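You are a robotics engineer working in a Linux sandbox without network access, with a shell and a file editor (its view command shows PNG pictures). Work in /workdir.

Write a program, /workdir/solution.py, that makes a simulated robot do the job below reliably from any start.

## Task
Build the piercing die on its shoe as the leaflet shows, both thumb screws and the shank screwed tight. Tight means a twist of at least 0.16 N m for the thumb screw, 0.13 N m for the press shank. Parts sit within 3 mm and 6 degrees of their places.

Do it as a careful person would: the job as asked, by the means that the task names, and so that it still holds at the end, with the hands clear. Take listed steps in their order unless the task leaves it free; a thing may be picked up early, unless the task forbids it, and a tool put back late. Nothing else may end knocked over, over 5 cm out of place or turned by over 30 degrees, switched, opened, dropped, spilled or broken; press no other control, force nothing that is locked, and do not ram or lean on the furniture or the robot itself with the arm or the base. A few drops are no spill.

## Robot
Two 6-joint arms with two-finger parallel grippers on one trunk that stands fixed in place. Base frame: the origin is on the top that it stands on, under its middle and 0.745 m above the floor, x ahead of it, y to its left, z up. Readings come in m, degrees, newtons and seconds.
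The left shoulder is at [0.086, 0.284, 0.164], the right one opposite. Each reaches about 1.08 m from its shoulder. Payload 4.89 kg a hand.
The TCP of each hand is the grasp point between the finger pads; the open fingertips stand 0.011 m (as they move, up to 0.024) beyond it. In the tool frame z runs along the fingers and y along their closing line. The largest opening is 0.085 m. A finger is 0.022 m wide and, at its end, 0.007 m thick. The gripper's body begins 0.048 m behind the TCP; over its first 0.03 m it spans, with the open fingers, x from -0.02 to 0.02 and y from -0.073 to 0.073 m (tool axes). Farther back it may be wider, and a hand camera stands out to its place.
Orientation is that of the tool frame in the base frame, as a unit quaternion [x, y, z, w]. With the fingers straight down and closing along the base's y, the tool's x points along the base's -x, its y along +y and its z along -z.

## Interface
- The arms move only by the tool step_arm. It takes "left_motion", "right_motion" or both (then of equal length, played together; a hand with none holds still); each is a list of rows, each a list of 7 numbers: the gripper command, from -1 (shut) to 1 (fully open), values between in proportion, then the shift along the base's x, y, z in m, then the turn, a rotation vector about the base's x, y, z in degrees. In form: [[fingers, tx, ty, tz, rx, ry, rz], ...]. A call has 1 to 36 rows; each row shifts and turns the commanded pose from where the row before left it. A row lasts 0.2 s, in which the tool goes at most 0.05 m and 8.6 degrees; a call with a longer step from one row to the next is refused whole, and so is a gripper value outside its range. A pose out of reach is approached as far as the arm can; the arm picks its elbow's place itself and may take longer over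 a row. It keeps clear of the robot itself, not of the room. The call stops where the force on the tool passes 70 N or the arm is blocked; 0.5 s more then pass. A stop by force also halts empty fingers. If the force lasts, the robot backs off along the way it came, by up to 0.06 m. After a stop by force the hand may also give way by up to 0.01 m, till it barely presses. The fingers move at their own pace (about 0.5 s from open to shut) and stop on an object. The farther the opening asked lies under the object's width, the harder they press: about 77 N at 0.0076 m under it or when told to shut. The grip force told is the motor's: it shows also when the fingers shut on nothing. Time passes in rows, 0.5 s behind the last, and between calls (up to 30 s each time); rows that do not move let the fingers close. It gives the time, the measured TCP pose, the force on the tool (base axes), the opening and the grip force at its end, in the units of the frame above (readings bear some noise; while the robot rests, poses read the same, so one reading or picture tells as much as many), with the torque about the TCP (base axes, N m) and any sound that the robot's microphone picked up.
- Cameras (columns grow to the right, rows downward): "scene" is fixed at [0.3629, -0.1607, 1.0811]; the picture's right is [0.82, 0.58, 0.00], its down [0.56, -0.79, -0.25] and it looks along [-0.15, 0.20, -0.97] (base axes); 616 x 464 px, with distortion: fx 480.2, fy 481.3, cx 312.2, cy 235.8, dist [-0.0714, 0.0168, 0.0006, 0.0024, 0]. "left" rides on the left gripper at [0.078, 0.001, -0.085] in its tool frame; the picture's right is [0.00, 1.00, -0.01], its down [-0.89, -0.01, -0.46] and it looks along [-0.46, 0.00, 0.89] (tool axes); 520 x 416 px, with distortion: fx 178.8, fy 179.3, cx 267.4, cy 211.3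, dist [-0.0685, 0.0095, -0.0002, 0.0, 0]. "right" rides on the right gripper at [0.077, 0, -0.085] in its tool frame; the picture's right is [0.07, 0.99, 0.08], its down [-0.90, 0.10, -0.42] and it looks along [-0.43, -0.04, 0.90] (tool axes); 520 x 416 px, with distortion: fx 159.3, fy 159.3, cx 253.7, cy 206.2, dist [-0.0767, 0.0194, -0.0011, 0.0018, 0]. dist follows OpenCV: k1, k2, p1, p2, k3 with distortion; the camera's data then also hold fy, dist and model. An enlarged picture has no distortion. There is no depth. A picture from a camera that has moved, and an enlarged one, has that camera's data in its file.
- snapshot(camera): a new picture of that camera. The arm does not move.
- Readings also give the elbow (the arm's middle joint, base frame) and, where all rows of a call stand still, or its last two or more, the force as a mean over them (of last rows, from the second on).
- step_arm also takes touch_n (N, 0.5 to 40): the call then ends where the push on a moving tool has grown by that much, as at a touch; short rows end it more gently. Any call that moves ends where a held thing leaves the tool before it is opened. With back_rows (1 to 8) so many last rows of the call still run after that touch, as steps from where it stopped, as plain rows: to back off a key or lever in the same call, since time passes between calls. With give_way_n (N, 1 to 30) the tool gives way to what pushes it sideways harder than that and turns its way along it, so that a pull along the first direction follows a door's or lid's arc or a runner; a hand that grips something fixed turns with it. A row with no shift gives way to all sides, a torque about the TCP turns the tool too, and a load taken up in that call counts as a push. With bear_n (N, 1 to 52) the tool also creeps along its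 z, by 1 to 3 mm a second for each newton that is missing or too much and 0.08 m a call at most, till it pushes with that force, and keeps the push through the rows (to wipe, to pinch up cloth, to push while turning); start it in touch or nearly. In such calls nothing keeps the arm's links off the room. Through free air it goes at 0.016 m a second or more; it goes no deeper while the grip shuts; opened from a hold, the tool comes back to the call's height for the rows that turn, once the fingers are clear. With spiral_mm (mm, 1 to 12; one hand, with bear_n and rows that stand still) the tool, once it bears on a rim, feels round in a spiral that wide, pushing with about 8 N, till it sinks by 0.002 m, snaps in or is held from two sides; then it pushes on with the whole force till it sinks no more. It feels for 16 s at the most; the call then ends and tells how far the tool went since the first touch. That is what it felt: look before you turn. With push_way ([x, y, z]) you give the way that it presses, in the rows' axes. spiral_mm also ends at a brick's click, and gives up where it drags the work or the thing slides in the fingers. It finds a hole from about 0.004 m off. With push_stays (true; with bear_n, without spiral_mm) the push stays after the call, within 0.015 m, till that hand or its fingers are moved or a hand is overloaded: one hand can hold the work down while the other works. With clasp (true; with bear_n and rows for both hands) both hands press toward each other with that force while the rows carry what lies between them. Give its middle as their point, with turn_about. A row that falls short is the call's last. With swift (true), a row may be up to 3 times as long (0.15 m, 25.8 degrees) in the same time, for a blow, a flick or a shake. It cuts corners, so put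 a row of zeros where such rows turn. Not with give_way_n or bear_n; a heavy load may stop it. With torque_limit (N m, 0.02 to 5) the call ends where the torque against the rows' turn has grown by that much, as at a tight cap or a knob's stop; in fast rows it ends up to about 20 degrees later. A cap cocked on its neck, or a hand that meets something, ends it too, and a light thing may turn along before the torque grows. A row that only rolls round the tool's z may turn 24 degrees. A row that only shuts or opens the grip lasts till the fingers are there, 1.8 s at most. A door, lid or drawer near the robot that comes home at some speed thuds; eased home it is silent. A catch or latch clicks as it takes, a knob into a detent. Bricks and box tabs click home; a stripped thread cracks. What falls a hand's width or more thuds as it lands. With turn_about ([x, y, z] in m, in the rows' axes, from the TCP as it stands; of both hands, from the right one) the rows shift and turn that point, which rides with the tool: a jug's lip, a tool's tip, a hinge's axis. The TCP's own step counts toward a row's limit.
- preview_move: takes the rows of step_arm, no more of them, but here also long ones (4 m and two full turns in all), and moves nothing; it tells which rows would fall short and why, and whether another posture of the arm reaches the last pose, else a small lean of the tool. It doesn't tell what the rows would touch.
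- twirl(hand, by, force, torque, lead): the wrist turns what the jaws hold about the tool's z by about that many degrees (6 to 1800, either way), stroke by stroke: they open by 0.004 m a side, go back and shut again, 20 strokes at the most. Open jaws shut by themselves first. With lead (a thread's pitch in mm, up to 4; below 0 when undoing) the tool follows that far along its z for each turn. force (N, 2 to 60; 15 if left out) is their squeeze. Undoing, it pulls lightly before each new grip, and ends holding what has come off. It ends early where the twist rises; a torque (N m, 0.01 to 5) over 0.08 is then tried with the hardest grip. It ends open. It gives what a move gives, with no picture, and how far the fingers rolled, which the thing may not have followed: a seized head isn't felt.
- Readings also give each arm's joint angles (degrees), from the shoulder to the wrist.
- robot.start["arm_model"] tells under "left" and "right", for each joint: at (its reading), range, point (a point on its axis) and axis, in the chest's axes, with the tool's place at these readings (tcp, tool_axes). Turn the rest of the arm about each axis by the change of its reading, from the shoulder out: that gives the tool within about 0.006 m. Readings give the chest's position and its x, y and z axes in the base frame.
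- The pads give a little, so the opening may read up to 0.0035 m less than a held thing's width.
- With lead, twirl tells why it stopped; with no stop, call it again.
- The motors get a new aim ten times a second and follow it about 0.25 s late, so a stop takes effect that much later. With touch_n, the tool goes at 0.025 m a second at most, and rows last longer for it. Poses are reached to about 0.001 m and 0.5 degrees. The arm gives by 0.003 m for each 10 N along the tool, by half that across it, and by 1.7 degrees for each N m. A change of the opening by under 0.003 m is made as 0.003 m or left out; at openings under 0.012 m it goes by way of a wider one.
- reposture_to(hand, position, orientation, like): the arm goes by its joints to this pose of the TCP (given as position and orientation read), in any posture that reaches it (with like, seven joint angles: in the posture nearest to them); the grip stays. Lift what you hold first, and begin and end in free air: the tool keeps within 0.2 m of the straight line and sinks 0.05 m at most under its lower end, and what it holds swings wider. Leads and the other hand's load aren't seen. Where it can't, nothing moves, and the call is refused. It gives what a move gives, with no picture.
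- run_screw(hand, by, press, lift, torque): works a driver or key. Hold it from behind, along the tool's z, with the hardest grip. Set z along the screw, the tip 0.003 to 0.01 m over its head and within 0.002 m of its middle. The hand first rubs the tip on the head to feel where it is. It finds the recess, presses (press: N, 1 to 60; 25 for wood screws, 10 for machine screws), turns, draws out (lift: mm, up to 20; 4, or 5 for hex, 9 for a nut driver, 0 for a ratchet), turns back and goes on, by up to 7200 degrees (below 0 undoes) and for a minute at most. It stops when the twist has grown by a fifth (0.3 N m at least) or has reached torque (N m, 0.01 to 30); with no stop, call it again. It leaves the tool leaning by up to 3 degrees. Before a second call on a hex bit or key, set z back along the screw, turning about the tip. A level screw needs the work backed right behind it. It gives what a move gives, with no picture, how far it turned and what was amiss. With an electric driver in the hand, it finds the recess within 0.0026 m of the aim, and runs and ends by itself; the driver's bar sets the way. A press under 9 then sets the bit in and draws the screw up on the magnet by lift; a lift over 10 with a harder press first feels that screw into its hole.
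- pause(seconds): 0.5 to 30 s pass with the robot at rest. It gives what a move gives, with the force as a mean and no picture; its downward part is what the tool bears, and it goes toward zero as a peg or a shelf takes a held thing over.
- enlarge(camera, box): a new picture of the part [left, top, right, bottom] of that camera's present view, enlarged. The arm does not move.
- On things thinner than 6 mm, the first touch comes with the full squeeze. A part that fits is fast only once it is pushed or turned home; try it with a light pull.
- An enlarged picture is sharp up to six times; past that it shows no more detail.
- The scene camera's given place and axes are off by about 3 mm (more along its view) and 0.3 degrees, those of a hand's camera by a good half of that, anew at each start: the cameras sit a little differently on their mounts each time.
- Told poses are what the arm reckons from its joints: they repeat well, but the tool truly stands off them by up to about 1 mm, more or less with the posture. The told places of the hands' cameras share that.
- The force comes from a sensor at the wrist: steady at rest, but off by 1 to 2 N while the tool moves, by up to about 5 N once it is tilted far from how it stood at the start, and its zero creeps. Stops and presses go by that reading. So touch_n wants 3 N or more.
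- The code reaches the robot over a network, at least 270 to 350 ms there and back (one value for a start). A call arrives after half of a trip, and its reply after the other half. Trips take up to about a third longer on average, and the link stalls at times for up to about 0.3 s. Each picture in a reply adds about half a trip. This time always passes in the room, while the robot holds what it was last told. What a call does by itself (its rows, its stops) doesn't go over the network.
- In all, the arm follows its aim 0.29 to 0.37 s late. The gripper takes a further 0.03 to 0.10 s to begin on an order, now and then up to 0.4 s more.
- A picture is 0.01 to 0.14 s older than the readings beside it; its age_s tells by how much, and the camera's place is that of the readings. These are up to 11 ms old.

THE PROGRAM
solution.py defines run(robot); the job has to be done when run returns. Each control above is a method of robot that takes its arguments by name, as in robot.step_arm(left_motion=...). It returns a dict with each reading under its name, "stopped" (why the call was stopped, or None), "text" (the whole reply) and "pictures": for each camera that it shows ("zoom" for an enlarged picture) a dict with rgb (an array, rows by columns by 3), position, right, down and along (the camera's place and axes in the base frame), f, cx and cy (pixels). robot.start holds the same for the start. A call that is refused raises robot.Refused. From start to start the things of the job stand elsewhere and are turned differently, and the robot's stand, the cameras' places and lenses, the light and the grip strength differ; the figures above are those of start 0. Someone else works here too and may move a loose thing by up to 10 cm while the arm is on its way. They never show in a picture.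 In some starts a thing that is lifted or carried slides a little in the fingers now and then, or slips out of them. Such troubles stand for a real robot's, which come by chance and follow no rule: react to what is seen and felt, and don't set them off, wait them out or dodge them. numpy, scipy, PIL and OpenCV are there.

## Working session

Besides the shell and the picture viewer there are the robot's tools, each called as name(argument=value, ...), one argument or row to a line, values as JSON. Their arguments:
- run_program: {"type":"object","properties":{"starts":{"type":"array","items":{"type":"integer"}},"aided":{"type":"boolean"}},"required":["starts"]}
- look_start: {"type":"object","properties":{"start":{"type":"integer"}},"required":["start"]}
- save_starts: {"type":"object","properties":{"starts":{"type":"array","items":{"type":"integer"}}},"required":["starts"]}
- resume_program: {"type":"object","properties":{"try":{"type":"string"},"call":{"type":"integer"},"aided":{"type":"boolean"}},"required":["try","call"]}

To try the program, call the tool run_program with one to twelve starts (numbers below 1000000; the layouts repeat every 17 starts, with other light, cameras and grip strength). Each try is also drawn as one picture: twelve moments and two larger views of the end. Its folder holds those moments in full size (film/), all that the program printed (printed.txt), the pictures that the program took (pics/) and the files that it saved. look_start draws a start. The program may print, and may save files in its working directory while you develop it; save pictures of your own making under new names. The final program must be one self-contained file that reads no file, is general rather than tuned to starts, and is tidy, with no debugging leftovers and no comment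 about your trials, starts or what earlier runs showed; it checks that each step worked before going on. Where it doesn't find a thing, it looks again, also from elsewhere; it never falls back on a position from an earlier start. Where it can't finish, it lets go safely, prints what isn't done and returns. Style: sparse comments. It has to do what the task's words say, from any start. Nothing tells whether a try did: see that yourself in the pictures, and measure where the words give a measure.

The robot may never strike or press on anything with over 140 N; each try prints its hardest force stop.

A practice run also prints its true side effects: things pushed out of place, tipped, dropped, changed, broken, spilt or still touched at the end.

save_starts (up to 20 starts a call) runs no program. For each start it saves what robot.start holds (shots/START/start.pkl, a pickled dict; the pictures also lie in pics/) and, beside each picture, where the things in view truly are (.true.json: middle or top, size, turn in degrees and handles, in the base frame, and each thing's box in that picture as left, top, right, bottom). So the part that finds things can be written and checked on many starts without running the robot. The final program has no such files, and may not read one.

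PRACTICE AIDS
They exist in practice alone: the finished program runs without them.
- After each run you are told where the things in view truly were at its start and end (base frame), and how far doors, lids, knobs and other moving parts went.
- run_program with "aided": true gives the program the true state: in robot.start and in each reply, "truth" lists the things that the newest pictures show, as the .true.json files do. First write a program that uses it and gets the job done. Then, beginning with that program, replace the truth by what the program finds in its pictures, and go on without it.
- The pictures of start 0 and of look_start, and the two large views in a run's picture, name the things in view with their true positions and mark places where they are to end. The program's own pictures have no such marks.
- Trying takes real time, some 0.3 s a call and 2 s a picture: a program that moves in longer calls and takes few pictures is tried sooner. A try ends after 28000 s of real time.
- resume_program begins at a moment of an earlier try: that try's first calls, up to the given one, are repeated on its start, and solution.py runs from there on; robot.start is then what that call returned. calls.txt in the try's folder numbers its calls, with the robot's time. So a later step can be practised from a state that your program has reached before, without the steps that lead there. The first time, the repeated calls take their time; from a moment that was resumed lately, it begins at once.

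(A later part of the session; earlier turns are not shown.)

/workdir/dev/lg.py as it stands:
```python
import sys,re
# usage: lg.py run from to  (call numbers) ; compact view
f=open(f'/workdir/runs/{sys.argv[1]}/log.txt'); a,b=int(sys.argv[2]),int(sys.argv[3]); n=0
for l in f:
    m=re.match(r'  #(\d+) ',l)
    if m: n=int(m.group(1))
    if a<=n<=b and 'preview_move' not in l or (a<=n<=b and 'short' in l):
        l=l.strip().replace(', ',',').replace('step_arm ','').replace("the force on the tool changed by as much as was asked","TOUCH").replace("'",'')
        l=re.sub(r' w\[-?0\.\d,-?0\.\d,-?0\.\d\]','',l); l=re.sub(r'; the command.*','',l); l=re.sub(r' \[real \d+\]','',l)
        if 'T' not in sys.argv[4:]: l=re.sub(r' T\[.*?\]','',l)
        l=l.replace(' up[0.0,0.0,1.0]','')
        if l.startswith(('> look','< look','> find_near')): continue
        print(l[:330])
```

View /workdir/dev/t.png

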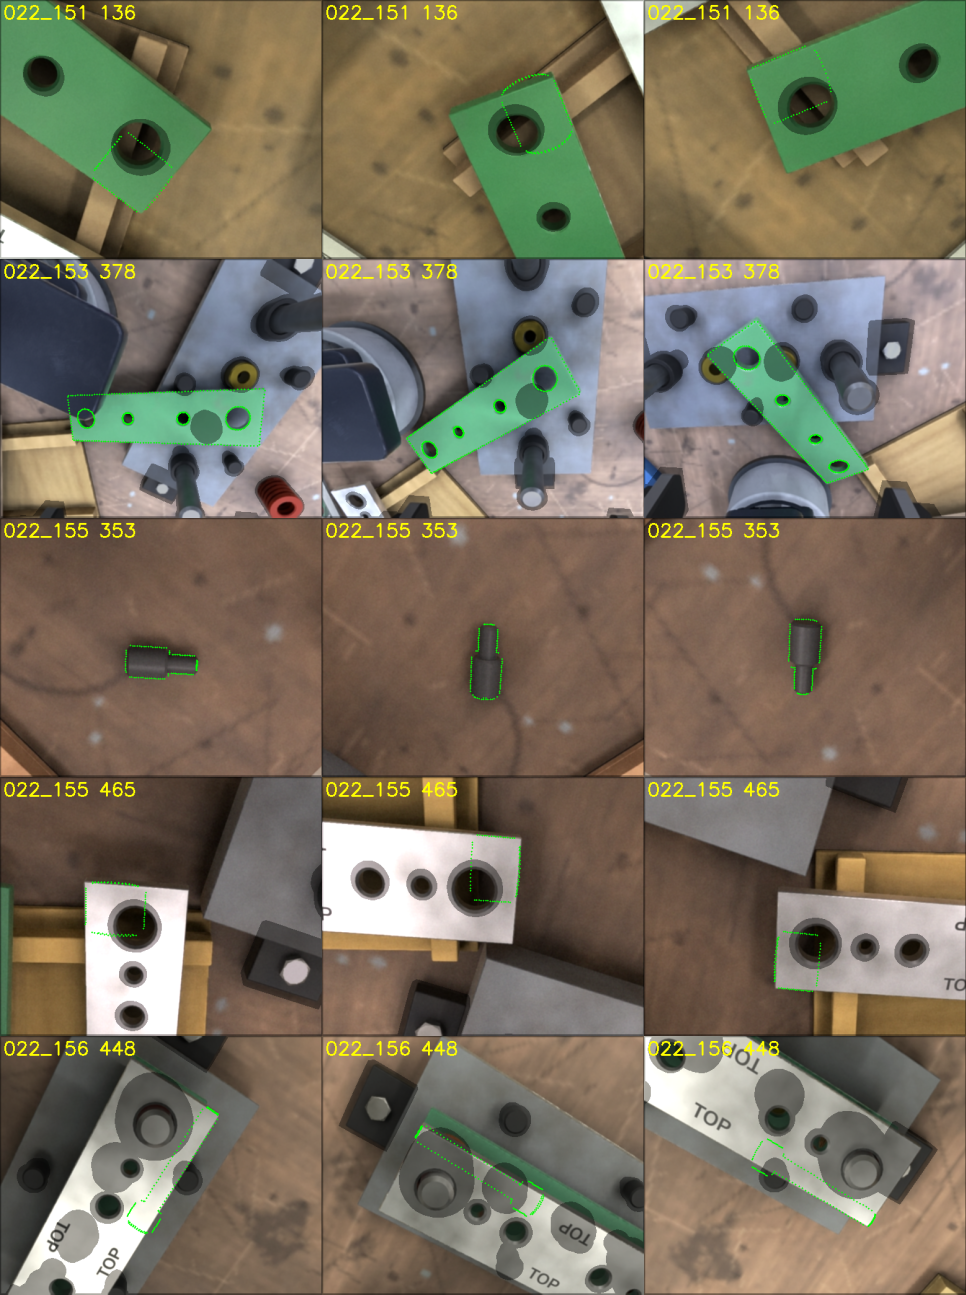

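```bash
cd /workdir && python3 dev/lg.py 022_start155 250 254 | grep -v TRUTH | cut -c1-260; echo; python3 dev/lg.py 022_start155 85 92 | grep -v TRUTH | cut -c1-230; echo; grep -n "70 N\|passed" runs/022_start156/log.txt | cut -c1-300; echo; python3 dev/lg.py 022_start152 527 546 | grep -v "n2 g.* d\[-\?0\.[1-9]" | cut -c1-170; grep -c SLID runs/022*/log.txt; grep SLID runs/022*/log.txt | cut -c14-
```

```text
#250 l n6 g3.3 d[0.0,0.0,35.0]  -> t516 p[317.6,-59.5,54.9] y44 lean[-29.1,-27.9] F[-2.3,-1.8,-0.2] o12.4/69
< pick left
> insert left seat(gauge pin 43.4 -38.2) <gauge pin [200.6,40.6,41.7] yaw95.4>
#252 l n18 g3.3 d[-131.8,112.6,35.7] w[2.6,-84.2,-83.9]  -> t522 p[186.9,52.4,91.1] y-40 lean[32.1,-26.7] F[0.9,-2.0,0.1] o12.4/70
#253 enlarge  {camera: left,box: [196,179,300,262]} ->  PIC46
> find_held PIC46 tool <gauge pin [-12.0,-0.0,15.3] yaw-0.0 up[-0.74,0.0,-0.67]> 0.15
< find_held <gauge pin [-12.0,-0.0,15.3] yaw-0.0 up[-0.74,0.0,-0.67]>
#254 l n2 g3.3 d[-1.1,0.7,-29.2]  -> t523 p[186.9,52.4,84.8] y-40 lean[32.1,-26.6] F[1.0,-2.1,-0.4] o12.4/69 left hand out of reach,approached as far as the arm can: row 1 (row 1: the arm would meet the robots body; short by 0.023 m and 1.0 degrees)
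! insert TROUBLE the left arm did not arrive (it fell short)
! fit_part TROUBLE the left arm did not arrive (it fell short)
> clear_up
> set_down left

#85 l n15 g32.9 d[228.5,341.1,-164.0] w[-0.0,0.2,54.7]  -> t200 p[278.7,101.6,66.0] y-35 lean[0.2,0.2] F[-0.7,0.0,-0.8] o32.9/0
< hover_over [<die button [277.5,101.5,17.4] yaw0.0>,left,[  0.2775   0.1015   0.0298 -35.3467   0.    ]]
#86 enlarge  {camera: left,box: [193,153,301,240]} ->  PIC18
> find_again PIC18 <die button [277.5,101.5,17.4] yaw0.0>
< find_near None
< find_again None
#88 l n9 g85.0 d[-1.2,-30.1,164.0] w[-0.2,0.2,-54.6]  -> t204 p[277.3,71.5,230.7] y-90 lean[-0.2,-0.2] F[0.1,-0.5,-0.3] o84.8/0
#89 enlarge  {camera: left,box: [112,0,391,223]} ->  PIC19
> update [PIC19] [ 0.0875 -0.0885] [0.4675 0.2915]
< update None
< loose 2 19 plate(123,-176:105) plate(-27,153:93) plate(49,-206:91) spring(77,162:109) spring(352,9:108) button(155,146:105) ring(323,88:105) ring(235,-144:102) button(323,124:96) pillar(276,-227:107) pin(323,-234:104) pin(284,-1
> hover_over [<die button [155.8,146.3,17.4] yaw0.0>,<die button [323.1,124.1,17.4] yaw0.0>]
#91 l n8 g32.9 d[-121.5,74.8,-164.5] w[0.2,-0.1,27.0]  -> t211 p[155.9,146.3,65.3] y-63 lean[-0.1,0.1] F[-0.4,-0.3,0.4] o33.1/0
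< hover_over [<die button [155.8,146.3,17.4] yaw0.0>,left,[  0.1558   0.1463   0.0298 -63.1826   0.    ]]
#92 enlarge  {camera: left,box: [194,154,302,241]} ->  PIC20
> find_again PIC20 <die button [155.8,146.3,17.4] yaw0.0>
< find_near <die button [155.4,145.9,17.4] yaw0.0>
< find_again <die button [155.4,145.9,17.4] yaw0.0>
> notice PIC20 [0.1554 0.1459] 0.05
< notice False
> close_on left <die button [155.4,145.9,17.4] yaw0.0> [  0.1554   0.1459   0.0298 -63.1826   0.    ]

186:  #109 step_arm l n12 g0.0 d[0.0, -0.1, 0.0] w[0.0, 0.0, 0.0] {'bear_n': 52, 'push_way': [0, 0, -1]} -> t234 p[146.7, -17.2, 59.8] y-51 lean[-0.0, -0.1] F[0.1, -0.3, 1.8] T[0.05, -0.01, -0.01] o0.0/39 stops so far: 1, the hardest at 70 N | stopped in row 4 (left hand): the force on the tool pass
188:  #110 step_arm l n3 g0.0 d[0.0, 0.0, 30.3] w[0.0, 0.0, 0.0]  -> t236 p[146.6, -17.4, 90.7] y-51 lean[-0.0, -0.1] F[-0.2, 0.3, -0.3] T[-0.03, -0.02, -0.02] o0.0/37 stops so far: 1, the hardest at 70 N
194:  #112 step_arm l n7 g32.4 d[69.5, 147.8, -24.2] w[0.1, -0.1, -26.2]  -> t239 p[215.6, 130.4, 65.7] y-78 lean[-0.1, 0.1] F[-0.1, 0.0, 1.0] T[0.02, -0.02, 0.01] o32.8/0 stops so far: 1, the hardest at 70 N
204:  #114 step_arm l n2 g32.4 d[0.4, 1.0, -16.2] w[-0.1, -0.1, 0.0]  -> t241 p[216.6, 131.7, 49.7] y-78 lean[-0.1, 0.1] F[-0.7, -0.2, 0.7] T[0.05, -0.1, 0.02] o32.8/0 stops so far: 1, the hardest at 70 N
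205:  #115 step_arm l n2 g32.4 d[-0.4, -0.2, -0.1] w[0.0, 0.0, 0.0]  -> t243 p[216.6, 131.7, 49.8] y-78 lean[-0.1, 0.1] F[-0.3, -0.1, 0.5] T[0.03, -0.05, 0.02] o32.8/0 stops so far: 1, the hardest at 70 N
206:  #116 step_arm l n2 g32.4 d[-0.4, -0.2, -0.2] w[0.0, 0.0, 0.0]  -> t244 p[215.5, 131.3, 49.7] y-78 lean[-0.1, 0.1] F[-0.4, -0.3, 0.6] T[0.06, -0.05, 0.02] o32.8/0 stops so far: 1, the hardest at 70 N
207:  #117 step_arm l n2 g32.4 d[0.4, 0.0, -0.1] w[0.0, 0.0, 0.0]  -> t245 p[215.5, 131.3, 49.7] y-78 lean[-0.1, 0.1] F[-0.5, -0.2, 0.3] T[0.04, -0.07, 0.02] o32.8/0 stops so far: 1, the hardest at 70 N
208:  #118 step_arm l n2 g32.4 d[0.4, 0.0, -0.1] w[0.0, 0.0, 0.0]  -> t247 p[216.5, 131.4, 49.7] y-78 lean[-0.1, 0.1] F[-0.6, -0.1, 0.3] T[0.03, -0.09, 0.02] o32.8/0 stops so far: 1, the hardest at 70 N
209:  #119 step_arm l n7 g32.4 d[0.0, 0.0, -19.3] w[0.0, 0.0, 0.0] {'touch_n': 6} -> t249 p[216.7, 131.0, 29.5] y-78 lean[-0.1, 0.1] F[-0.5, -0.1, 0.8] T[0.02, -0.05, 0.02] o32.8/0 stops so far: 1, the hardest at 70 N
210:  #120 step_arm l n2 g11.4 d[0.0, 0.0, 0.0] w[0.0, 0.0, 0.0]  -> t251 p[216.7, 131.0, 29.5] y-78 lean[-0.1, 0.1] F[-0.2, -0.1, 0.5] T[0.03, -0.03, 0.02] o20.4/40 stops so far: 1, the hardest at 70 N
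212:  #121 step_arm l n6 g11.4 d[0.0, 0.0, 35.0] w[0.0, 0.0, 0.0]  -> t253 p[216.2, 131.2, 64.1] y-78 lean[-0.1, 0.1] F[0.0, -0.2, -0.7] T[0.05, 0.02, -0.01] o20.4/41 stops so far: 1, the hardest at 70 N
217:  #123 step_arm l n7 g32.4 d[-36.6, -62.9, 24.0] w[0.0, -0.1, 23.7]  -> t256 p[179.8, 68.4, 88.8] y-54 lean[0.1, 0.1] F[0.2, 0.3, 0.1] T[-0.02, 0.01, 0.0] o32.3/0 stops so far: 1, the hardest at 70 N
223:  #124 step_arm l n2 g40.3 d[0.0, 0.0, 0.0] w[0.0, 0.0, 0.0]  -> t257 p[179.8, 68.5, 88.8] y-54 lean[0.1, 0.1] F[0.2, 0.0, 0.0] T[0.02, 0.01, 0.0] o40.5/0 stops so far: 1, the hardest at 70 N
224:  #125 step_arm l n10 g40.3 d[0.0, 0.0, 111.2] w[0.0, 0.0, 0.0]  -> t260 p[179.6, 68.0, 200.1] y-54 lean[0.1, 0.1] F[0.1, -0.1, -0.5] T[0.01, 0.01, -0.01] o40.5/0 stops so far: 1, the hardest at 70 N
228:  #126 step_arm l n2 g85.0 d[16.3, -18.8, 10.4] w[-0.1, 0.0, 4.0]  -> t261 p[196.6, 49.3, 209.9] y-50 lean[0.0, 0.1] F[-0.3, 0.1, -0.1] T[-0.01, -0.05, -0.01] o85.3/0 stops so far: 1, the hardest at 70 N
231:  #129 step_arm l n13 g85.0 d[-36.0, 3.0, 0.6] w[-0.1, 0.1, -90.1]  -> t266 p[160.1, 52.3, 209.6] y-140 lean[0.2, 0.2] F[0.4, 0.1, 0.5] T[-0.01, 0.05, 0.0] o85.3/0 stops so far: 1, the hardest at 70 N
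234:  #132 step_arm l n24 g85.0 d[38.9, 32.2, 0.9] w[-0.1, -0.1, 179.8]  -> t272 p[199.1, 84.7, 209.8] y40 lean[0.2, 0.1] F[-0.7, -0.5, 0.1] T[0.12, -0.13, -0.02] o85.3/0 stops so far: 1, the hardest at 70 N
242:  #135 step_arm l n6 g32.4 d[4.2, 20.4, -143.3] w[-0.1, 0.2, -2.7]  -> t279 p[203.2, 105.4, 66.9] y37 lean[-0.0, 0.1] F[-0.2, -0.1, 0.7] T[0.02, -0.04, 0.01] o32.8/0 stops so far: 1, the hardest at 70 N
252:  #137 step_arm l n2 g32.4 d[-0.0, -0.3, -17.4] w[-0.1, -0.0, -0.1]  -> t281 p[203.1, 104.5, 49.3] y37 lean[-0.0, 0.1] F[-0.3, -0.1, 0.9] T[0.01, -0.05, 0.01] o32.8/0 stops so far: 1, the hardest at 70 N
253:  #138 step_arm l n2 g32.4 d[0.1, 0.4, 0.1] w[0.0, 0.0, 0.0]  -> t282 p[203.1, 104.5, 49.5] y37 lean[-0.0, 0.1] F[-0.4, 0.0, 0.8] T[0.0, -0.06, 0.01] o32.8/0 stops so far: 1, the hardest at 70 N
254:  #139 step_arm l n2 g32.4 d[0.1, 0.4, 0.0] w[0.0, 0.0, 0.0]  -> t284 p[203.7, 105.5, 49.4] y37 lean[-0.0, 0.1] F[-0.5, -0.1, 0.7] T[0.03, -0.06, 0.01] o32.8/0 stops so far: 1, the hardest at 70 N
255:  #140 step_arm l n2 g32.4 d[-0.3, -0.3, 0.1] w[0.0, 0.0, 0.0]  -> t285 p[202.8, 105.5, 49.5] y37 lean[-0.0, 0.1] F[-0.3, 0.1, 0.4] T[0.01, -0.03, 0.02] o32.8/0 stops so far: 1, the hardest at 70 N
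256:  #141 step_arm l n2 g32.4 d[0.3, -0.3, 0.0] w[0.0, 0.0, 0.0]  -> t286 p[203.8, 104.8, 49.4] y37 lean[-0.0, 0.1] F[-0.5, 0.2, 0.7] T[-0.02, -0.06, 0.02] o32.8/0 stops so far: 1, the hardest at 70 N
257:  #142 step_arm l n2 g32.4 d[-0.4, 0.1, 0.1] w[0.0, 0.0, 0.0]  -> t288 p[203.8, 104.8, 49.4] y37 lean[-0.0, 0.1] F[-0.6, 0.1, 0.5] T[-0.02, -0.07, 0.01] o32.8/0 stops so far: 1, the hardest at 70 N
258:  #143 step_arm l n7 g32.4 d[0.0, 0.0, -19.0] w[0.0, 0.0, 0.0] {'touch_n': 6} -> t290 p[202.9, 105.2, 30.8] y37 lean[-0.0, 0.1] F[-0.2, -0.4, 0.6] T[0.07, -0.04, -0.01] o32.8/0 stops so far: 1, the hardest at 70 N
259:  #144 step_arm l n2 g11.4 d[0.0, 0.0, 0.0] w[0.0, 0.0, 0.0]  -> t292 p[202.9, 105.2, 30.9] y37 lean[-0.0, 0.1] F[0.1, -0.2, 0.9] T[0.03, -0.01, 0.0] o20.0/40 stops so far: 1, the hardest at 70 N
262:  #145 step_arm l n6 g11.4 d[0.0, 0.0, 35.0] w[0.0, 0.0, 0.0]  -> t294 p[202.9, 104.7, 65.6] y37 lean[-0.0, 0.1] F[-0.1, 0.2, -0.8] T[-0.04, -0.02, -0.01] o20.0/40 stops so far: 1, the hardest at 70 N
267:  #147 step_arm l n12 g11.4 d[-57.8, -75.2, 31.4] w[-0.1, -0.1, -74.8]  -> t298 p[145.2, 30.1, 97.3] y-38 lean[0.1, -0.1] F[0.4, 0.2, -0.4] T[-0.02, 0.06, 0.01] o20.0/41 stops so far: 1, the hardest at 70 N
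272:  #149 step_arm l n2 g11.4 d[-0.1, -0.6, -29.6] w[0.1, 0.0, -0.2]  -> t300 p[145.4, 29.5, 68.1] y-38 lean[0.1, -0.1] F[-0.6, 0.0, 0.1] T[0.01, -0.1, 0.01] o20.0/40 stops so far: 1, the hardest at 70 N
274:  #150 step_arm l n8 g11.4 d[0.0, 0.0, -15.2] w[0.0, 0.0, 0.0] {'touch_n': 7} -> t302 p[145.4, 29.6, 57.9] y-38 lean[0.1, -0.1] F[-1.0, 0.1, -1.8] T[0.03, -0.02, -0.01] o20.0/40 stops so far: 1, the hardest at 70 N | stopped in row 8 (left hand): the force on the tool changed by as much as was a
276:  #151 step_arm l n2 g28.4 d[0.0, 0.0, 0.0] w[0.0, 0.0, 0.0]  -> t304 p[145.2, 29.5, 59.1] y-38 lean[-0.0, -0.1] F[-0.1, 0.0, 0.4] T[0.01, -0.03, 0.0] o28.0/0 stops so far: 1, the hardest at 70 N
277:  #152 step_arm l n3 g28.4 d[0.0, 0.0, 34.9] w[0.0, 0.0, 0.0]  -> t305 p[145.3, 29.6, 94.0] y-38 lean[0.1, -0.1] F[0.3, -0.2, -0.1] T[0.04, 0.03, -0.01] o28.0/0 stops so far: 1, the hardest at 70 N
280:  #153 step_arm l n2 g0.0 d[-0.0, -0.2, -3.9] w[0.1, 0.1, -0.2]  -> t307 p[145.3, 29.3, 89.7] y-38 lean[-0.1, 0.1] F[-0.4, -0.1, 0.4] T[0.03, -0.06, -0.01] o0.0/38 stops so far: 1, the hardest at 70 N
281:  #154 step_arm l n2 g0.0 d[-0.0, 0.1, -7.6] w[-0.1, -0.1, 0.2]  -> t308 p[145.3, 29.2, 82.4] y-38 lean[0.0, 0.1] F[-0.2, -0.2, 0.8] T[0.04, -0.04, 0.01] o0.0/37 stops so far: 1, the hardest at 70 N
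282:  #155 step_arm l n19 g0.0 d[0.0, 0.0, -28.0] w[0.0, 0.0, 0.0] {'touch_n': 5} -> t311 p[145.4, 28.8, 67.0] y-38 lean[-0.1, 0.1] F[-0.1, 0.3, 0.5] T[-0.04, -0.03, -0.01] o0.0/37 stops so far: 1, the hardest at 70 N | stopped in row 13 (left hand): the force on the tool changed by as much as was a
284:  #156 step_arm l n12 g0.0 d[0.0, 0.1, 0.0] w[0.0, 0.0, 0.0] {'bear_n': 52, 'push_way': [0, 0, -1]} -> t315 p[145.0, 28.8, 59.6] y-38 lean[0.0, 0.1] F[-7.4, 13.2, 52.0] T[0.27, 0.07, -0.19] o0.0/39 stops so far: 1, the hardest at 70 N
286:  #157 step_arm l n3 g0.0 d[0.0, 0.0, 30.5] w[0.0, 0.0, 0.0]  -> t316 p[145.0, 29.2, 72.7] y-38 lean[0.0, 0.1] F[-0.1, 0.0, -0.1] T[0.01, -0.02, 0.0] o0.0/37 stops so far: 1, the hardest at 70 N
287:  #158 step_arm l n2 g0.0 d[0.0, 0.0, 17.4] w[0.0, 0.0, 0.0]  -> t318 p[145.0, 29.1, 90.2] y-38 lean[0.0, 0.1] F[-0.2, 0.3, -0.2] T[-0.03, -0.03, -0.01] o0.0/37 stops so far: 1, the hardest at 70 N
293:  #160 step_arm l n8 g24.1 d[147.0, -203.0, -12.3] w[-0.1, 0.0, -18.4]  -> t322 p[292.3, -174.0, 77.2] y-56 lean[-0.3, -0.4] F[-0.1, 0.2, 0.1] T[-0.03, -0.02, 0.0] o23.9/0 stops so far: 1, the hardest at 70 N
303:  #162 step_arm l n2 g24.1 d[-0.6, -0.3, -16.3] w[0.3, -0.3, -0.3]  -> t324 p[291.9, -173.9, 61.6] y-57 lean[0.2, 0.3] F[0.0, 0.0, 0.7] T[0.02, -0.02, -0.01] o23.9/0 stops so far: 1, the hardest at 70 N
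304:  #163 step_arm l n2 g24.1 d[-0.2, -0.4, -0.5] w[0.0, 0.0, 0.0]  -> t325 p[290.9, -174.2, 60.5] y-57 lean[0.2, 0.3] F[0.2, 0.1, 0.4] T[0.0, 0.02, 0.01] o23.9/0 stops so far: 1, the hardest at 70 N
305:  #164 step_arm l n2 g24.1 d[0.5, -0.2, 0.3] w[0.0, 0.0, 0.0]  -> t327 p[292.2, -174.9, 60.7] y-57 lean[0.2, 0.3] F[-0.2, 0.0, 0.6] T[0.02, -0.02, 0.01] o23.9/0 stops so far: 1, the hardest at 70 N
306:  #165 step_arm l n2 g24.1 d[-0.4, 0.3, 0.1] w[0.0, 0.0, 0.0]  -> t328 p[291.2, -174.4, 61.3] y-57 lean[0.2, 0.3] F[0.0, -0.3, 0.3] T[0.05, 0.0, 0.0] o23.9/0 stops so far: 1, the hardest at 70 N
307:  #166 step_arm l n8 g24.1 d[0.0, 0.0, -21.4] w[0.0, 0.0, 0.0] {'touch_n': 6} -> t331 p[291.5, -174.7, 39.7] y-57 lean[0.2, 0.3] F[-0.5, 0.0, 0.4] T[0.0, -0.07, 0.01] o23.9/0 stops so far: 1, the hardest at 70 N
308:  #167 step_arm l n2 g3.1 d[0.0, 0.0, 0.0] w[0.0, 0.0, 0.0]  -> t332 p[291.5, -174.7, 39.8] y-57 lean[0.2, 0.3] F[-0.2, -0.1, 0.9] T[0.01, -0.03, 0.0] o12.0/33 stops so far: 1, the hardest at 70 N
311:  #168 step_arm l n6 g3.1 d[0.0, 0.0, 35.0] w[0.0, 0.0, 0.0]  -> t334 p[291.3, -174.4, 74.5] y-57 lean[0.2, 0.3] F[-0.2, -0.2, -0.7] T[0.05, -0.03, -0.01] o12.0/33 stops so far: 1, the hardest at 70 N
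316:  #170 step_arm l n17 g3.1 d[-180.8, 179.2, 17.4] w[-0.2, 0.3, -117.7]  -> t339 p[110.7, 4.8, 91.3] y-174 lean[0.2, 0.1] F[0.3, -0.4, 0.3] T[0.06, 0.04, -0.01] o12.0/34 stops so far: 1, the hardest at 70 N
321:  #172 step_arm l n2 g3.1 d[-0.2, -0.0, -20.4] w[-0.1, 0.1, 0.0]  -> t341 p[110.8, 5.0, 71.1] y-174 lean[0.1, 0.1] F[-0.3, -0.4, 0.2] T[0.08, -0.05, 0.01] o12.0/33 stops so far: 1, the hardest at 70 N
323:  #173 step_arm l n12 g3.1 d[0.0, 0.0, -23.7] w[0.0, 0.0, 0.0] {'touch_n': 7} -> t344 p[110.6, 5.0, 51.6] y-174 lean[0.1, 0.1] F[-0.1, -0.2, 1.1] T[0.04, -0.02, 0.02] o12.0/33 stops so far: 1, the hardest at 70 N | stopped in row 12 (left hand): the force on the tool changed by as much as was as
325:  #174 step_arm l n2 g20.1 d[0.0, 0.0, 0.0] w[0.0, 0.0, 0.0]  -> t346 p[110.6, 5.0, 51.6] y-174 lean[0.1, 0.1] F[0.0, -0.4, 0.6] T[0.07, -0.03, 0.02] o20.9/0 stops so far: 1, the hardest at 70 N
326:  #175 step_arm l n4 g20.1 d[0.0, 0.0, 38.8] w[0.0, 0.0, 0.0]  -> t348 p[110.3, 5.3, 90.8] y-174 lean[0.2, 0.1] F[-0.5, -0.2, -0.3] T[0.03, -0.07, 0.0] o20.9/0 stops so far: 1, the hardest at 70 N
335:  #178 step_arm l n15 g24.1 d[137.0, -191.7, -12.9] w[-0.3, 0.1, 103.7]  -> t354 p[247.5, -187.4, 77.9] y-70 lean[0.1, -0.1] F[0.2, -0.2, 0.9] T[0.03, 0.02, 0.01] o23.7/0 stops so far: 1, the hardest at 70 N
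345:  #180 step_arm l n2 g24.1 d[-0.4, 0.5, -17.0] w[0.1, 0.1, -0.2]  -> t356 p[247.4, -186.8, 61.0] y-70 lean[0.1, -0.1] F[-0.2, 0.0, 0.6] T[0.01, -0.03, 0.0] o23.7/0 stops so far: 1, the hardest at 70 N
346:  #181 step_arm l n8 g24.1 d[0.0, 0.0, -21.1] w[0.0, 0.0, 0.0] {'touch_n': 6} -> t358 p[247.2, -186.7, 40.0] y-70 lean[0.1, -0.1] F[-0.2, 0.1, 0.9] T[-0.01, -0.02, 0.01] o23.7/0 stops so far: 1, the hardest at 70 N
347:  #182 step_arm l n2 g3.1 d[0.0, 0.0, 0.0] w[0.0, 0.0, 0.0]  -> t360 p[247.3, -186.8, 40.3] y-71 lean[0.1, -0.1] F[-0.2, 0.1, 0.7] T[0.01, -0.03, 0.0] o12.0/35 stops so far: 1, the hardest at 70 N
350:  #183 step_arm l n6 g3.1 d[0.0, 0.0, 35.0] w[0.0, 0.0, 0.0]  -> t362 p[247.5, -186.6, 75.0] y-71 lean[0.1, -0.1] F[0.1, 0.0, -0.4] T[0.01, 0.01, -0.03] o12.0/35 stops so far: 1, the hardest at 70 N
355:  #185 step_arm l n12 g3.1 d[-67.4, 234.3, 17.5] w[-0.0, 0.1, 78.8]  -> t366 p[179.7, 47.6, 91.1] y8 lean[-0.2, 0.2] F[0.2, -0.2, 0.2] T[0.03, 0.03, 0.0] o12.0/35 stops so far: 1, the hardest at 70 N
360:  #187 step_arm l n2 g3.1 d[0.4, 0.1, -19.6] w[-0.2, -0.3, 0.1]  -> t368 p[179.8, 48.3, 72.1] y8 lean[0.4, -0.1] F[0.2, 0.2, 0.6] T[-0.01, 0.01, 0.0] o12.0/35 stops so far: 1, the hardest at 70 N
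362:  #188 step_arm l n2 g3.1 d[0.1, -0.4, -0.4] w[0.0, 0.0, 0.0]  -> t369 p[180.0, 47.4, 72.2] y8 lean[0.4, -0.1] F[0.1, 0.1, 0.1] T[0.02, -0.01, 0.0] o12.0/35 stops so far: 1, the hardest at 70 N
< truncated lines 95-253 >
...rm l n13 g24.7 d[-112.4, -223.8, 90.2] w[0.1, -0.0, -41.3]  -> t820 p[146.8, -17.2, 195.6] y-61 lean[0.1, 0.1] F[-0.1, 0.2, 0.4] T[-0.01, -0.01, 0.02] o24.4/0 stops so far: 1, the hardest at 70 N
868:  #412 step_arm l n2 g32.4 d[0.0, 0.0, 0.0] w[0.0, 0.0, 0.0]  -> t822 p[146.8, -17.2, 195.5] y-61 lean[0.1, 0.1] F[-0.1, 0.4, 0.4] T[-0.04, -0.02, 0.02] o32.3/0 stops so far: 1, the hardest at 70 N
870:  #413 step_arm l n1 g32.4 d[0.0, 0.0, 4.5] w[0.0, 0.0, 0.0]  -> t823 p[146.8, -17.0, 200.2] y-61 lean[0.1, 0.1] F[-0.1, 0.2, -0.6] T[-0.01, -0.01, 0.0] o32.3/0 stops so far: 1, the hardest at 70 N
874:  #414 step_arm l n2 g85.0 d[12.0, -22.1, 10.3] w[-0.1, 0.1, -0.3]  -> t825 p[158.5, -39.3, 210.6] y-61 lean[0.1, 0.1] F[-0.4, 0.6, -0.1] T[-0.08, -0.05, 0.0] o85.3/0 stops so far: 1, the hardest at 70 N
877:  #417 step_arm l n13 g85.0 d[-33.6, 10.1, -0.1] w[-0.1, 0.1, -90.3]  -> t829 p[125.5, -28.9, 210.3] y-151 lean[0.1, 0.1] F[0.3, -0.6, 0.1] T[0.1, 0.03, 0.01] o85.3/0 stops so far: 1, the hardest at 70 N
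880:  #420 step_arm l n24 g85.0 d[43.2, 23.7, 0.2] w[-0.1, -0.1, 180.0]  -> t836 p[168.1, -5.7, 210.0] y29 lean[0.3, -0.1] F[-0.5, -0.5, 0.3] T[0.07, -0.07, -0.01] o85.3/0 stops so far: 1, the hardest at 70 N
888:  #423 step_arm l n11 g85.0 d[37.1, 55.7, -61.9] w[0.2, 0.2, -77.5]  -> t858 p[205.6, 50.7, 148.0] y-49 lean[-0.1, 0.0] F[0.0, -0.4, 0.1] T[0.07, 0.02, 0.0] o85.3/0 stops so far: 1, the hardest at 70 N
891:  #426 step_arm l n13 g85.0 d[-35.7, 1.7, 0.1] w[-0.1, -0.0, -89.9]  -> t862 p[169.9, 51.6, 148.7] y-139 lean[-0.1, -0.0] F[0.2, -0.1, 0.1] T[0.05, 0.05, 0.0] o85.3/0 stops so far: 1, the hardest at 70 N
894:  #429 step_arm l n24 g85.0 d[37.7, 33.6, -0.6] w[0.0, 0.0, 180.0]  -> t869 p[207.4, 85.6, 148.8] y41 lean[-0.2, 0.2] F[-0.4, -0.4, 0.2] T[0.06, -0.06, -0.01] o85.3/0 stops so far: 1, the hardest at 70 N
901:  #432 step_arm l n15 g85.0 d[-63.1, -153.8, 23.6] w[-0.2, -0.2, -105.8]  -> t880 p[144.5, -68.6, 172.0] y-65 lean[0.1, 0.1] F[-0.1, 0.2, 0.3] T[-0.02, 0.02, 0.0] o85.3/0 stops so far: 1, the hardest at 70 N
904:  #435 step_arm l n13 g85.0 d[-33.6, 12.2, 0.4] w[-0.1, 0.1, -89.8]  -> t885 p[110.5, -56.1, 172.5] y-154 lean[0.1, 0.1] F[0.4, -0.1, -0.2] T[0.03, 0.05, -0.01] o85.3/0 stops so far: 1, the hardest at 70 N
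907:  #438 step_arm l n26 g85.0 d[45.6, 21.3, -0.1] w[-0.2, -0.1, 179.8]  -> t892 p[156.4, -34.3, 172.2] y25 lean[0.3, -0.2] F[0.1, -0.4, -0.3] T[0.06, 0.02, -0.01] o85.3/0 stops so far: 1, the hardest at 70 N
914:  #441 step_arm l n11 g85.0 d[17.5, 67.6, 43.7] w[0.3, 0.3, -79.4]  -> t902 p[173.4, 33.3, 216.3] y-54 lean[-0.1, -0.2] F[-0.1, -0.5, 0.1] T[0.06, -0.04, -0.01] o85.3/0 stops so far: 1, the hardest at 70 N
917:  #444 step_arm l n13 g85.0 d[-34.4, 5.6, -0.4] w[0.2, -0.2, -90.3]  -> t906 p[139.2, 38.5, 215.8] y-144 lean[0.5, -0.3] F[0.5, -0.1, 0.1] T[0.04, 0.07, 0.0] o85.3/0 stops so far: 1, the hardest at 70 N
920:  #447 step_arm l n24 g85.0 d[40.3, 29.7, 0.1] w[0.3, 0.3, 180.2]  -> t913 p[180.0, 68.1, 215.9] y36 lean[0.1, -0.3] F[-0.4, -0.4, 0.1] T[0.07, -0.07, -0.03] o85.3/0 stops so far: 1, the hardest at 70 N
928:  #450 step_arm l n6 g85.0 d[36.0, -59.0, -74.6] w[0.3, 0.1, -33.9]  -> t923 p[215.8, 9.4, 141.2] y2 lean[0.0, 0.0] F[-0.4, 0.3, 0.5] T[-0.03, -0.05, 0.0] o85.3/0 stops so far: 1, the hardest at 70 N
937:  #453 step_arm l n7 g25.0 d[-3.5, 199.0, -33.6] w[0.0, 0.0, -25.6]  -> t927 p[211.7, 208.3, 107.9] y-24 lean[0.2, 0.1] F[0.1, -0.3, 0.1] T[0.07, 0.0, 0.0] o24.8/0 stops so far: 1, the hardest at 70 N
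947:  #455 step_arm l n2 g25.0 d[1.0, 0.6, -17.3] w[-0.1, 0.2, 0.3]  -> t929 p[212.7, 209.4, 90.5] y-23 lean[-0.2, -0.1] F[-0.2, 0.0, 0.3] T[0.01, -0.03, 0.02] o24.8/0 stops so far: 1, the hardest at 70 N
948:  #456 step_arm l n7 g25.0 d[0.0, 0.0, -20.0] w[0.0, 0.0, 0.0] {'touch_n': 6} -> t931 p[213.0, 209.1, 70.6] y-23 lean[-0.2, 0.0] F[-0.4, 0.2, 0.5] T[-0.03, -0.06, 0.0] o24.8/0 stops so far: 1, the hardest at 70 N
949:  #457 step_arm l n2 g4.0 d[0.0, 0.0, 0.0] w[0.0, 0.0, 0.0]  -> t933 p[213.0, 209.2, 70.8] y-23 lean[-0.2, 0.0] F[0.0, 0.1, 0.7] T[-0.01, 0.03, 0.0] o12.7/38 stops so far: 1, the hardest at 70 N
952:  #458 step_arm l n6 g4.0 d[0.0, 0.0, 35.0] w[0.0, 0.0, 0.0]  -> t935 p[213.0, 209.0, 104.9] y-23 lean[-0.2, 0.0] F[-0.2, -0.1, -0.8] T[0.04, -0.02, -0.01] o12.7/38 stops so far: 1, the hardest at 70 N
957:  #460 step_arm l n11 g4.0 d[-66.0, -225.8, 90.8] w[0.0, -0.0, -38.2]  -> t939 p[147.1, -16.8, 196.5] y-61 lean[-0.3, 0.0] F[-0.1, 0.5, -0.5] T[-0.04, -0.01, 0.0] o12.7/37 stops so far: 1, the hardest at 70 N
962:  #462 step_arm l n2 g4.0 d[-0.1, -0.0, -25.8] w[0.2, -0.1, -0.0]  -> t941 p[147.2, -16.8, 170.6] y-62 lean[0.4, 0.2] F[0.2, -0.2, 0.2] T[0.04, 0.02, 0.0] o12.7/38 stops so far: 1, the hardest at 70 N
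964:  #463 step_arm l n2 g4.0 d[-0.6, -0.0, 0.0] w[0.0, 0.0, 0.0]  -> t942 p[147.2, -16.8, 170.7] y-62 lean[0.3, 0.2] F[0.1, -0.2, 0.3] T[0.04, 0.0, 0.0] o12.7/37 stops so far: 1, the hardest at 70 N
965:  #464 step_arm l n2 g4.0 d[-0.5, -0.1, -0.0] w[0.0, 0.0, 0.0]  -> t944 p[145.9, -16.8, 170.6] y-62 lean[0.3, 0.2] F[0.1, -0.2, 0.1] T[0.05, 0.0, 0.0] o12.7/38 stops so far: 1, the hardest at 70 N
967:  #465 step_arm l n2 g4.0 d[0.4, -0.1, 0.0] w[0.0, 0.0, 0.0]  -> t945 p[146.0, -16.8, 170.7] y-62 lean[0.3, 0.2] F[0.1, 0.0, 0.1] T[0.02, 0.0, 0.0] o12.7/38 stops so far: 1, the hardest at 70 N
968:  #466 step_arm l n2 g4.0 d[0.4, -0.1, -0.0] w[0.0, 0.0, 0.0]  -> t946 p[147.2, -16.6, 170.5] y-62 lean[0.3, 0.2] F[0.1, -0.2, 0.2] T[0.05, 0.0, 0.0] o12.7/38 stops so far: 1, the hardest at 70 N
969:  #467 step_arm l n2 g4.0 d[-0.5, -0.2, 0.1] w[0.0, 0.0, 0.0]  -> t948 p[146.2, -17.0, 170.3] y-62 lean[0.3, 0.2] F[0.0, -0.1, -0.1] T[0.04, -0.01, 0.0] o12.7/37 stops so far: 1, the hardest at 70 N
970:  #468 step_arm l n26 g4.0 d[0.0, 0.0, -50.9] w[0.0, 0.0, 0.0] {'touch_n': 7} -> t954 p[146.5, -17.1, 119.3] y-62 lean[0.4, 0.2] F[-0.2, -0.1, 0.2] T[0.03, -0.03, 0.02] o12.7/38 stops so far: 1, the hardest at 70 N
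972:  #469 step_arm l n2 g21.0 d[0.0, 0.0, 0.0] w[0.0, 0.0, 0.0]  -> t956 p[146.5, -17.1, 119.2] y-62 lean[0.4, 0.2] F[0.1, 0.1, 0.6] T[0.0, 0.01, 0.02] o21.1/0 stops so far: 1, the hardest at 70 N
974:  #470 step_arm l n4 g21.0 d[0.0, 0.0, 37.3] w[0.0, 0.0, 0.0]  -> t957 p[146.1, -16.7, 156.2] y-62 lean[0.4, 0.2] F[0.0, -0.4, -0.5] T[0.08, -0.01, 0.0] o21.1/0 stops so far: 1, the hardest at 70 N
977:  #471 step_arm l n2 g0.0 d[0.8, 0.0, 0.8] w[-0.2, 0.4, 0.5]  -> t959 p[147.5, -17.3, 156.8] y-61 lean[-0.2, 0.1] F[0.2, -0.3, -0.5] T[0.05, 0.03, 0.01] o0.0/35 stops so far: 1, the hardest at 70 N
978:  #472 step_arm l n2 g0.0 d[-0.6, 0.6, -7.8] w[-0.1, -0.2, -0.0]  -> t961 p[146.5, -16.7, 148.7] y-61 lean[-0.2, 0.1] F[0.0, -0.3, 0.5] T[0.06, 0.02, 0.02] o0.0/35 stops so far: 1, the hardest at 70 N
979:  #473 step_arm l n2 g0.0 d[0.3, -0.0, 0.2] w[0.0, 0.0, 0.0]  -> t962 p[146.5, -16.7, 148.8] y-61 lean[-0.2, 0.1] F[0.2, -0.4, 0.4] T[0.09, 0.04, 0.02] o0.0/35 stops so far: 1, the hardest at 70 N
980:  #474 step_arm l n19 g0.0 d[0.0, 0.0, -28.0] w[0.0, 0.0, 0.0] {'touch_n': 5} -> t966 p[146.7, -16.8, 126.9] y-61 lean[-0.2, 0.1] F[0.2, -0.1, 1.2] T[0.04, 0.0, 0.02] o0.0/38 stops so far: 1, the hardest at 70 N | stopped in row 18 (left hand): the force on the tool changed by as much as was ask
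981:  #475 step_arm l n3 g0.0 d[0.0, 0.0, 30.1] w[0.0, 0.0, 0.0]  -> t968 p[146.5, -16.7, 156.5] y-61 lean[-0.1, 0.1] F[-0.1, -0.5, -0.6] T[0.08, 0.01, 0.0] o0.0/35 stops so far: 1, the hardest at 70 N
987:  #477 step_arm l n9 g85.0 d[69.4, 25.9, -13.3] w[-0.0, -0.1, 63.3]  -> t971 p[216.4, 9.0, 143.1] y2 lean[0.1, 0.1] F[-0.2, -0.4, 0.1] T[0.07, -0.04, 0.0] o85.3/0 stops so far: 1, the hardest at 70 N
999:  #479 step_arm l n2 g85.0 d[0.0, 0.0, 0.0] w[0.0, 0.0, 0.0]  -> t973 p[216.2, 9.0, 143.2] y2 lean[0.1, 0.1] F[-0.1, -0.4, 0.0] T[0.07, -0.03, 0.01] o85.3/0 stops so far: 1, the hardest at 70 N
1000:  #480 step_arm l n5 g85.0 d[0.0, 0.0, 56.8] w[0.0, 0.0, 0.0]  -> t975 p[216.2, 9.1, 200.5] y2 lean[0.2, 0.1] F[0.0, 0.0, -0.6] T[0.01, 0.01, 0.01] o85.3/0 stops so far: 1, the hardest at 70 N
1004:  #481 step_arm l n3 g85.0 d[-0.3, -0.1, -57.3] w[-0.1, 0.2, -0.1]  -> t977 p[216.2, 9.7, 142.4] y2 lean[0.0, -0.1] F[0.1, 0.1, 0.5] T[0.0, 0.02, 0.01] o85.3/0 stops so far: 1, the hardest at 70 N
1016:  #483 step_arm l n2 g85.0 d[0.0, 0.0, 0.0] w[0.0, 0.0, 0.0]  -> t979 p[216.2, 9.7, 142.5] y2 lean[0.0, -0.1] F[0.2, -0.1, 0.4] T[0.02, 0.02, 0.02] o85.3/0 stops so far: 1, the hardest at 70 N
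1017:  #484 step_arm l n5 g85.0 d[0.0, 0.0, 57.5] w[0.0, 0.0, 0.0]  -> t981 p[216.0, 9.2, 200.6] y2 lean[0.1, -0.1] F[-0.1, -0.2, 0.1] T[0.05, -0.02, 0.0] o85.3/0 stops so far: 1, the hardest at 70 N
1021:  #485 step_arm l n3 g85.0 d[-0.2, -0.1, -57.4] w[0.1, 0.1, -0.1]  -> t983 p[215.4, 9.4, 142.9] y2 lean[0.0, -0.1] F[0.1, -0.3, 0.4] T[0.05, -0.01, 0.0] o85.3/0 stops so far: 1, the hardest at 70 N
1033:  #487 step_arm l n2 g85.0 d[0.0, 0.0, 0.0] w[0.0, 0.0, 0.0]  -> t985 p[215.4, 9.4, 143.0] y2 lean[0.0, -0.1] F[0.1, -0.3, 0.2] T[0.06, 0.0, -0.01] o85.3/0 stops so far: 1, the hardest at 70 N
1034:  #488 step_arm l n5 g85.0 d[0.0, 0.0, 57.0] w[0.0, 0.0, 0.0]  -> t987 p[215.8, 9.4, 199.8] y2 lean[0.1, -0.1] F[-0.3, -0.2, -0.8] T[0.03, -0.04, -0.01] o85.3/0 stops so far: 1, the hardest at 70 N
1038:  #489 step_arm l n3 g85.0 d[-0.0, -0.2, -56.6] w[0.1, 0.1, -0.1]  -> t988 p[215.8, 9.2, 143.1] y2 lean[-0.2, 0.2] F[-0.4, -0.3, 0.7] T[0.05, -0.08, 0.02] o85.3/0 stops so far: 1, the hardest at 70 N
1050:  #491 step_arm l n2 g85.0 d[0.0, 0.0, 0.0] w[0.0, 0.0, 0.0]  -> t991 p[215.8, 9.2, 143.3] y2 lean[-0.2, 0.2] F[-0.2, -0.4, 0.6] T[0.07, -0.05, 0.01] o85.3/0 stops so far: 1, the hardest at 70 N
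1051:  #492 step_arm l n5 g85.0 d[0.0, 0.0, 56.7] w[0.0, 0.0, 0.0]  -> t992 p[215.7, 9.3, 199.8] y2 lean[-0.2, 0.2] F[-0.2, -0.4, -0.6] T[0.07, -0.04, -0.01] o85.3/0 stops so far: 1, the hardest at 70 N
1053:  #493 step_arm l n2 g85.0 d[0.0, 0.0, 0.0] w[0.0, 0.0, 0.0]  -> t994 p[215.7, 9.4, 199.7] y2 lean[-0.2, 0.2] F[-0.2, -0.3, -0.7] T[0.05, -0.05, 0.0] o85.3/0 stops so far: 1, the hardest at 70 N
1055:  #495 step_arm l n8 g85.0 d[193.1, 141.0, 100.3] w[-0.3, -0.2, -22.2]  -> t997 p[409.3, 150.5, 299.7] y-20 lean[-0.2, -0.1] F[-0.4, -0.3, 0.0] T[0.06, -0.08, 0.0] o85.3/0 stops so far: 1, the hardest at 70 N
1056:  #496 step_arm l n16 g85.0 d[-244.8, 88.9, 400.3] w[0.1, -0.2, 0.3]  -> t1001 p[164.0, 238.7, 698.9] y-20 lean[0.2, -0.2] F[0.1, -0.2, -0.1] T[0.05, 0.01, -0.01] o85.3/0 stops so far: 1, the hardest at 70 N

#527 l n13 g34.1 d[-45.3,164.5,89.4] w[-0.2,0.0,-79.4]  -> t1087 p[151.9,5.0,160.9] y-94 lean[-0.0,-0.3] F[0.6,-0.7,-4.5] o43.5/85
TRUTH punch plate [0.152,0.005,0.144] yaw 86.0 tilt 180 [0.139,0.149]
#528 enlarge  {camera: left,box: [96,105,391,341]} ->  PIC87
> find_held PIC87 tool <punch plate [0.6,0.0,13.6] yaw-0.0 up[-0.0,0.0,-1.0]> 0.15
< find_held <punch plate [0.6,0.0,13.6] yaw-0.0 up[-0.0,0.0,-1.0]>
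TRUTH punch plate [0.152,0.005,0.124] yaw 86.0 tilt 180 [0.119,0.129]
#530 l n16 g34.1 d[0.0,0.0,-30.1] {touch_n: 7} -> t1093 p[151.8,5.0,118.6] y-94 lean[-0.2,-0.3] F[0.1,-0.8,-4.5] o43.5/85 stopped in row 15 (left hand): TOUCH
TRUTH guide pillar [0.148,-0.061,0.056] yaw 142.0 tilt 0 [0.003,0.11]
TRUTH die spring [0.148,-0.061,0.073] yaw 38.0 tilt 0 [0.054,0.092]
TRUTH punch plate [0.152,0.006,0.097] yaw 86.0 tilt 180 [0.092,0.102]
#531 l n8 g34.1 d[-0.1,-0.1,0.0] {bear_n: 12,push_way: [0,0,-1]} -> t1096 p[152.2,4.3,118.4] y-94 lean[-0.2,-0.5] F[-1.7,-1.0,7.6] o43.5/86
TRUTH die spring [0.148,-0.062,0.073] yaw 38.0 tilt 0 [0.054,0.092]
TRUTH stripper plate [0.153,0.006,0.05] yaw -94.0 tilt 0 [0.047,0.054]
TRUTH punch plate [0.153,0.005,0.097] yaw 86.0 tilt 180 [0.092,0.102]
#532 l n4 g34.1 d[0.0,0.0,-7.8] {touch_n: 7} -> t1097 p[152.0,4.5,118.6] y-94 lean[-0.1,-0.4] F[0.8,-0.7,-3.0] o43.5/86 stopped in row 3 (left hand): TOUCH
TRUTH stripper plate [0.153,0.006,0.051] yaw -94.0 tilt 0 [0.047,0.054]
TRUTH punch plate [0.152,0.005,0.097] yaw 86.0 tilt 180 [0.092,0.102]
#533 l n8 g34.1 d[0.0,-0.1,0.0] {bear_n: 12,push_way: [0,0,-1]} -> t1100 p[152.2,4.3,118.4] y-94 lean[-0.1,-0.6] F[-1.8,-0.3,8.5] o43.5/86
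TRUTH die spring [0.158,0.073,0.073] yaw 62.0 tilt 0 [0.054,0.092]
#534 l n4 g34.1 d[0.0,0.0,-7.8] {touch_n: 7} -> t1101 p[152.1,4.3,118.6] y-94 lean[-0.1,-0.4] F[0.4,-0.3,-3.5] o43.5/85 stopped in row 3 (left hand): TOUCH
TRUTH die spring [0.149,-0.062,0.073] yaw 38.0 tilt 0 [0.054,0.092]
#535 l n8 g34.1 d[0.0,0.0,0.0] {bear_n: 12,push_way: [0,0,-1],spiral_mm: 3} -> t1118 p[152.5,7.0,118.3] y-94 lean[-0.2,-0.8] F[0.2,-0.8,2.4] o43.5/86 the left tool went s
TRUTH guide pillar [0.157,0.073,0.057] yaw 142.0 tilt 179 [0.003,0.11]
TRUTH spacer ring [0.147,-0.061,0.038] yaw 48.0 tilt 0 [0.029,0.047]
TRUTH guide pillar [0.147,-0.061,0.057] yaw 142.0 tilt 1 [0.003,0.11]
TRUTH die spring [0.147,-0.061,0.073] yaw 39.0 tilt 0 [0.054,0.092]
TRUTH punch plate [0.153,0.007,0.097] yaw 86.0 tilt 180 [0.092,0.102]
#536 l n2 g51.1 d[0.0,0.0,0.0]  -> t1120 p[152.1,7.2,118.3] y-94 lean[-0.2,-0.8] F[0.1,-0.3,0.6] o50.9/0
TRUTH punch plate [0.153,0.008,0.097] yaw 86.0 tilt 180 [0.092,0.102]
#537 l n4 g51.1 d[0.0,0.0,36.1]  -> t1122 p[152.1,7.4,152.3] y-94 lean[-0.0,-0.3] F[-0.2,-0.4,-0.2] o50.9/0
#538 l n1 g51.1 d[0.0,0.0,2.1]  -> t1123 p[152.2,7.3,154.3] y-94 lean[-0.0,-0.3] F[0.4,-0.1,0.2] o50.9/1
< insert 0.002737
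> touch_top left <punch plate [151.9,5.4,101.9] yaw85.9> 15
#541 l n19 g0.0 d[0.0,0.0,-28.0] {touch_n: 5} -> t1130 p[151.8,5.2,125.5] y-94 lean[0.2,-0.0] F[0.9,-0.7,1.8] o0.0/75 stopped in row 18 (left hand): TOUCH
#542 l n3 g0.0 d[0.0,0.0,30.2]  -> t1132 p[151.8,5.5,155.8] y-94 lean[0.2,-0.0] F[0.6,-0.5,0.4] o0.0/75
< touch_top -0.000244
> fit_part seat(piercing punch -25.1 0)
> view_deck
#544 l n13 g85.0 d[69.9,-5.1,-5.9] w[-0.0,0.2,89.8]  -> t1136 p[221.8,-0.1,150.0] y-4 lean[-0.2,0.0] F[-0.7,-0.4,0.8] o85.1/0
#545 enlarge  {camera: left,box: [119,48,387,263]} ->  PIC88
> find_built PIC88 <punch plate [151.9,5.4,101.9] yaw85.9>
< find_built <punch plate [152.0,7.6,101.9] yaw85.6>
< view_deck True
< deck <punch plate [2.2,0.1,0.0] yaw-0.3>
> pick piercing punch
> hover_over [<piercing punch [328.7,188.6,64.2] yaw0.0>,<piercing punch [280.3,177.7,64.3] yaw0.0>]
runs/022_start151/log.txt:0
runs/022_start152/log.txt:3
runs/022_start153/log.txt:0
runs/022_start154/log.txt:1
runs/022_start155/log.txt:0
runs/022_start156/log.txt:0
t152/log.txt:SLID <top plate [0.2, -0.0, 9.6] yaw-0.0 up[0.01, 0.0, -1.0]> -> <top plate [1.4, -0.0, 8.6] yaw-0.0 up[0.01, 0.0, -1.0]>
t152/log.txt:SLID <top plate [-0.3, -0.0, 9.3] yaw-0.0 up[-0.0, 0.0, -1.0]> -> <top plate [1.2, -0.0, 8.6] yaw-0.0 up[-0.0, 0.0, -1.0]>
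t152/log.txt:SLID <top plate [-0.3, -0.0, 9.1] yaw-0.0 up[-0.0, 0.0, -1.0]> -> <top plate [1.0, -0.0, 7.9] yaw-0.0 up[-0.0, 0.0, -1.0]>
t154/log.txt:SLID <die button [-8.5, 0.0, 13.3] yaw-0.0 up[-0.69, -0.0, -0.72]> -> <die button [-15.4, 0.0, 24.3] yaw-0.0 up[-0.55, 0.0, -0.84]>
```

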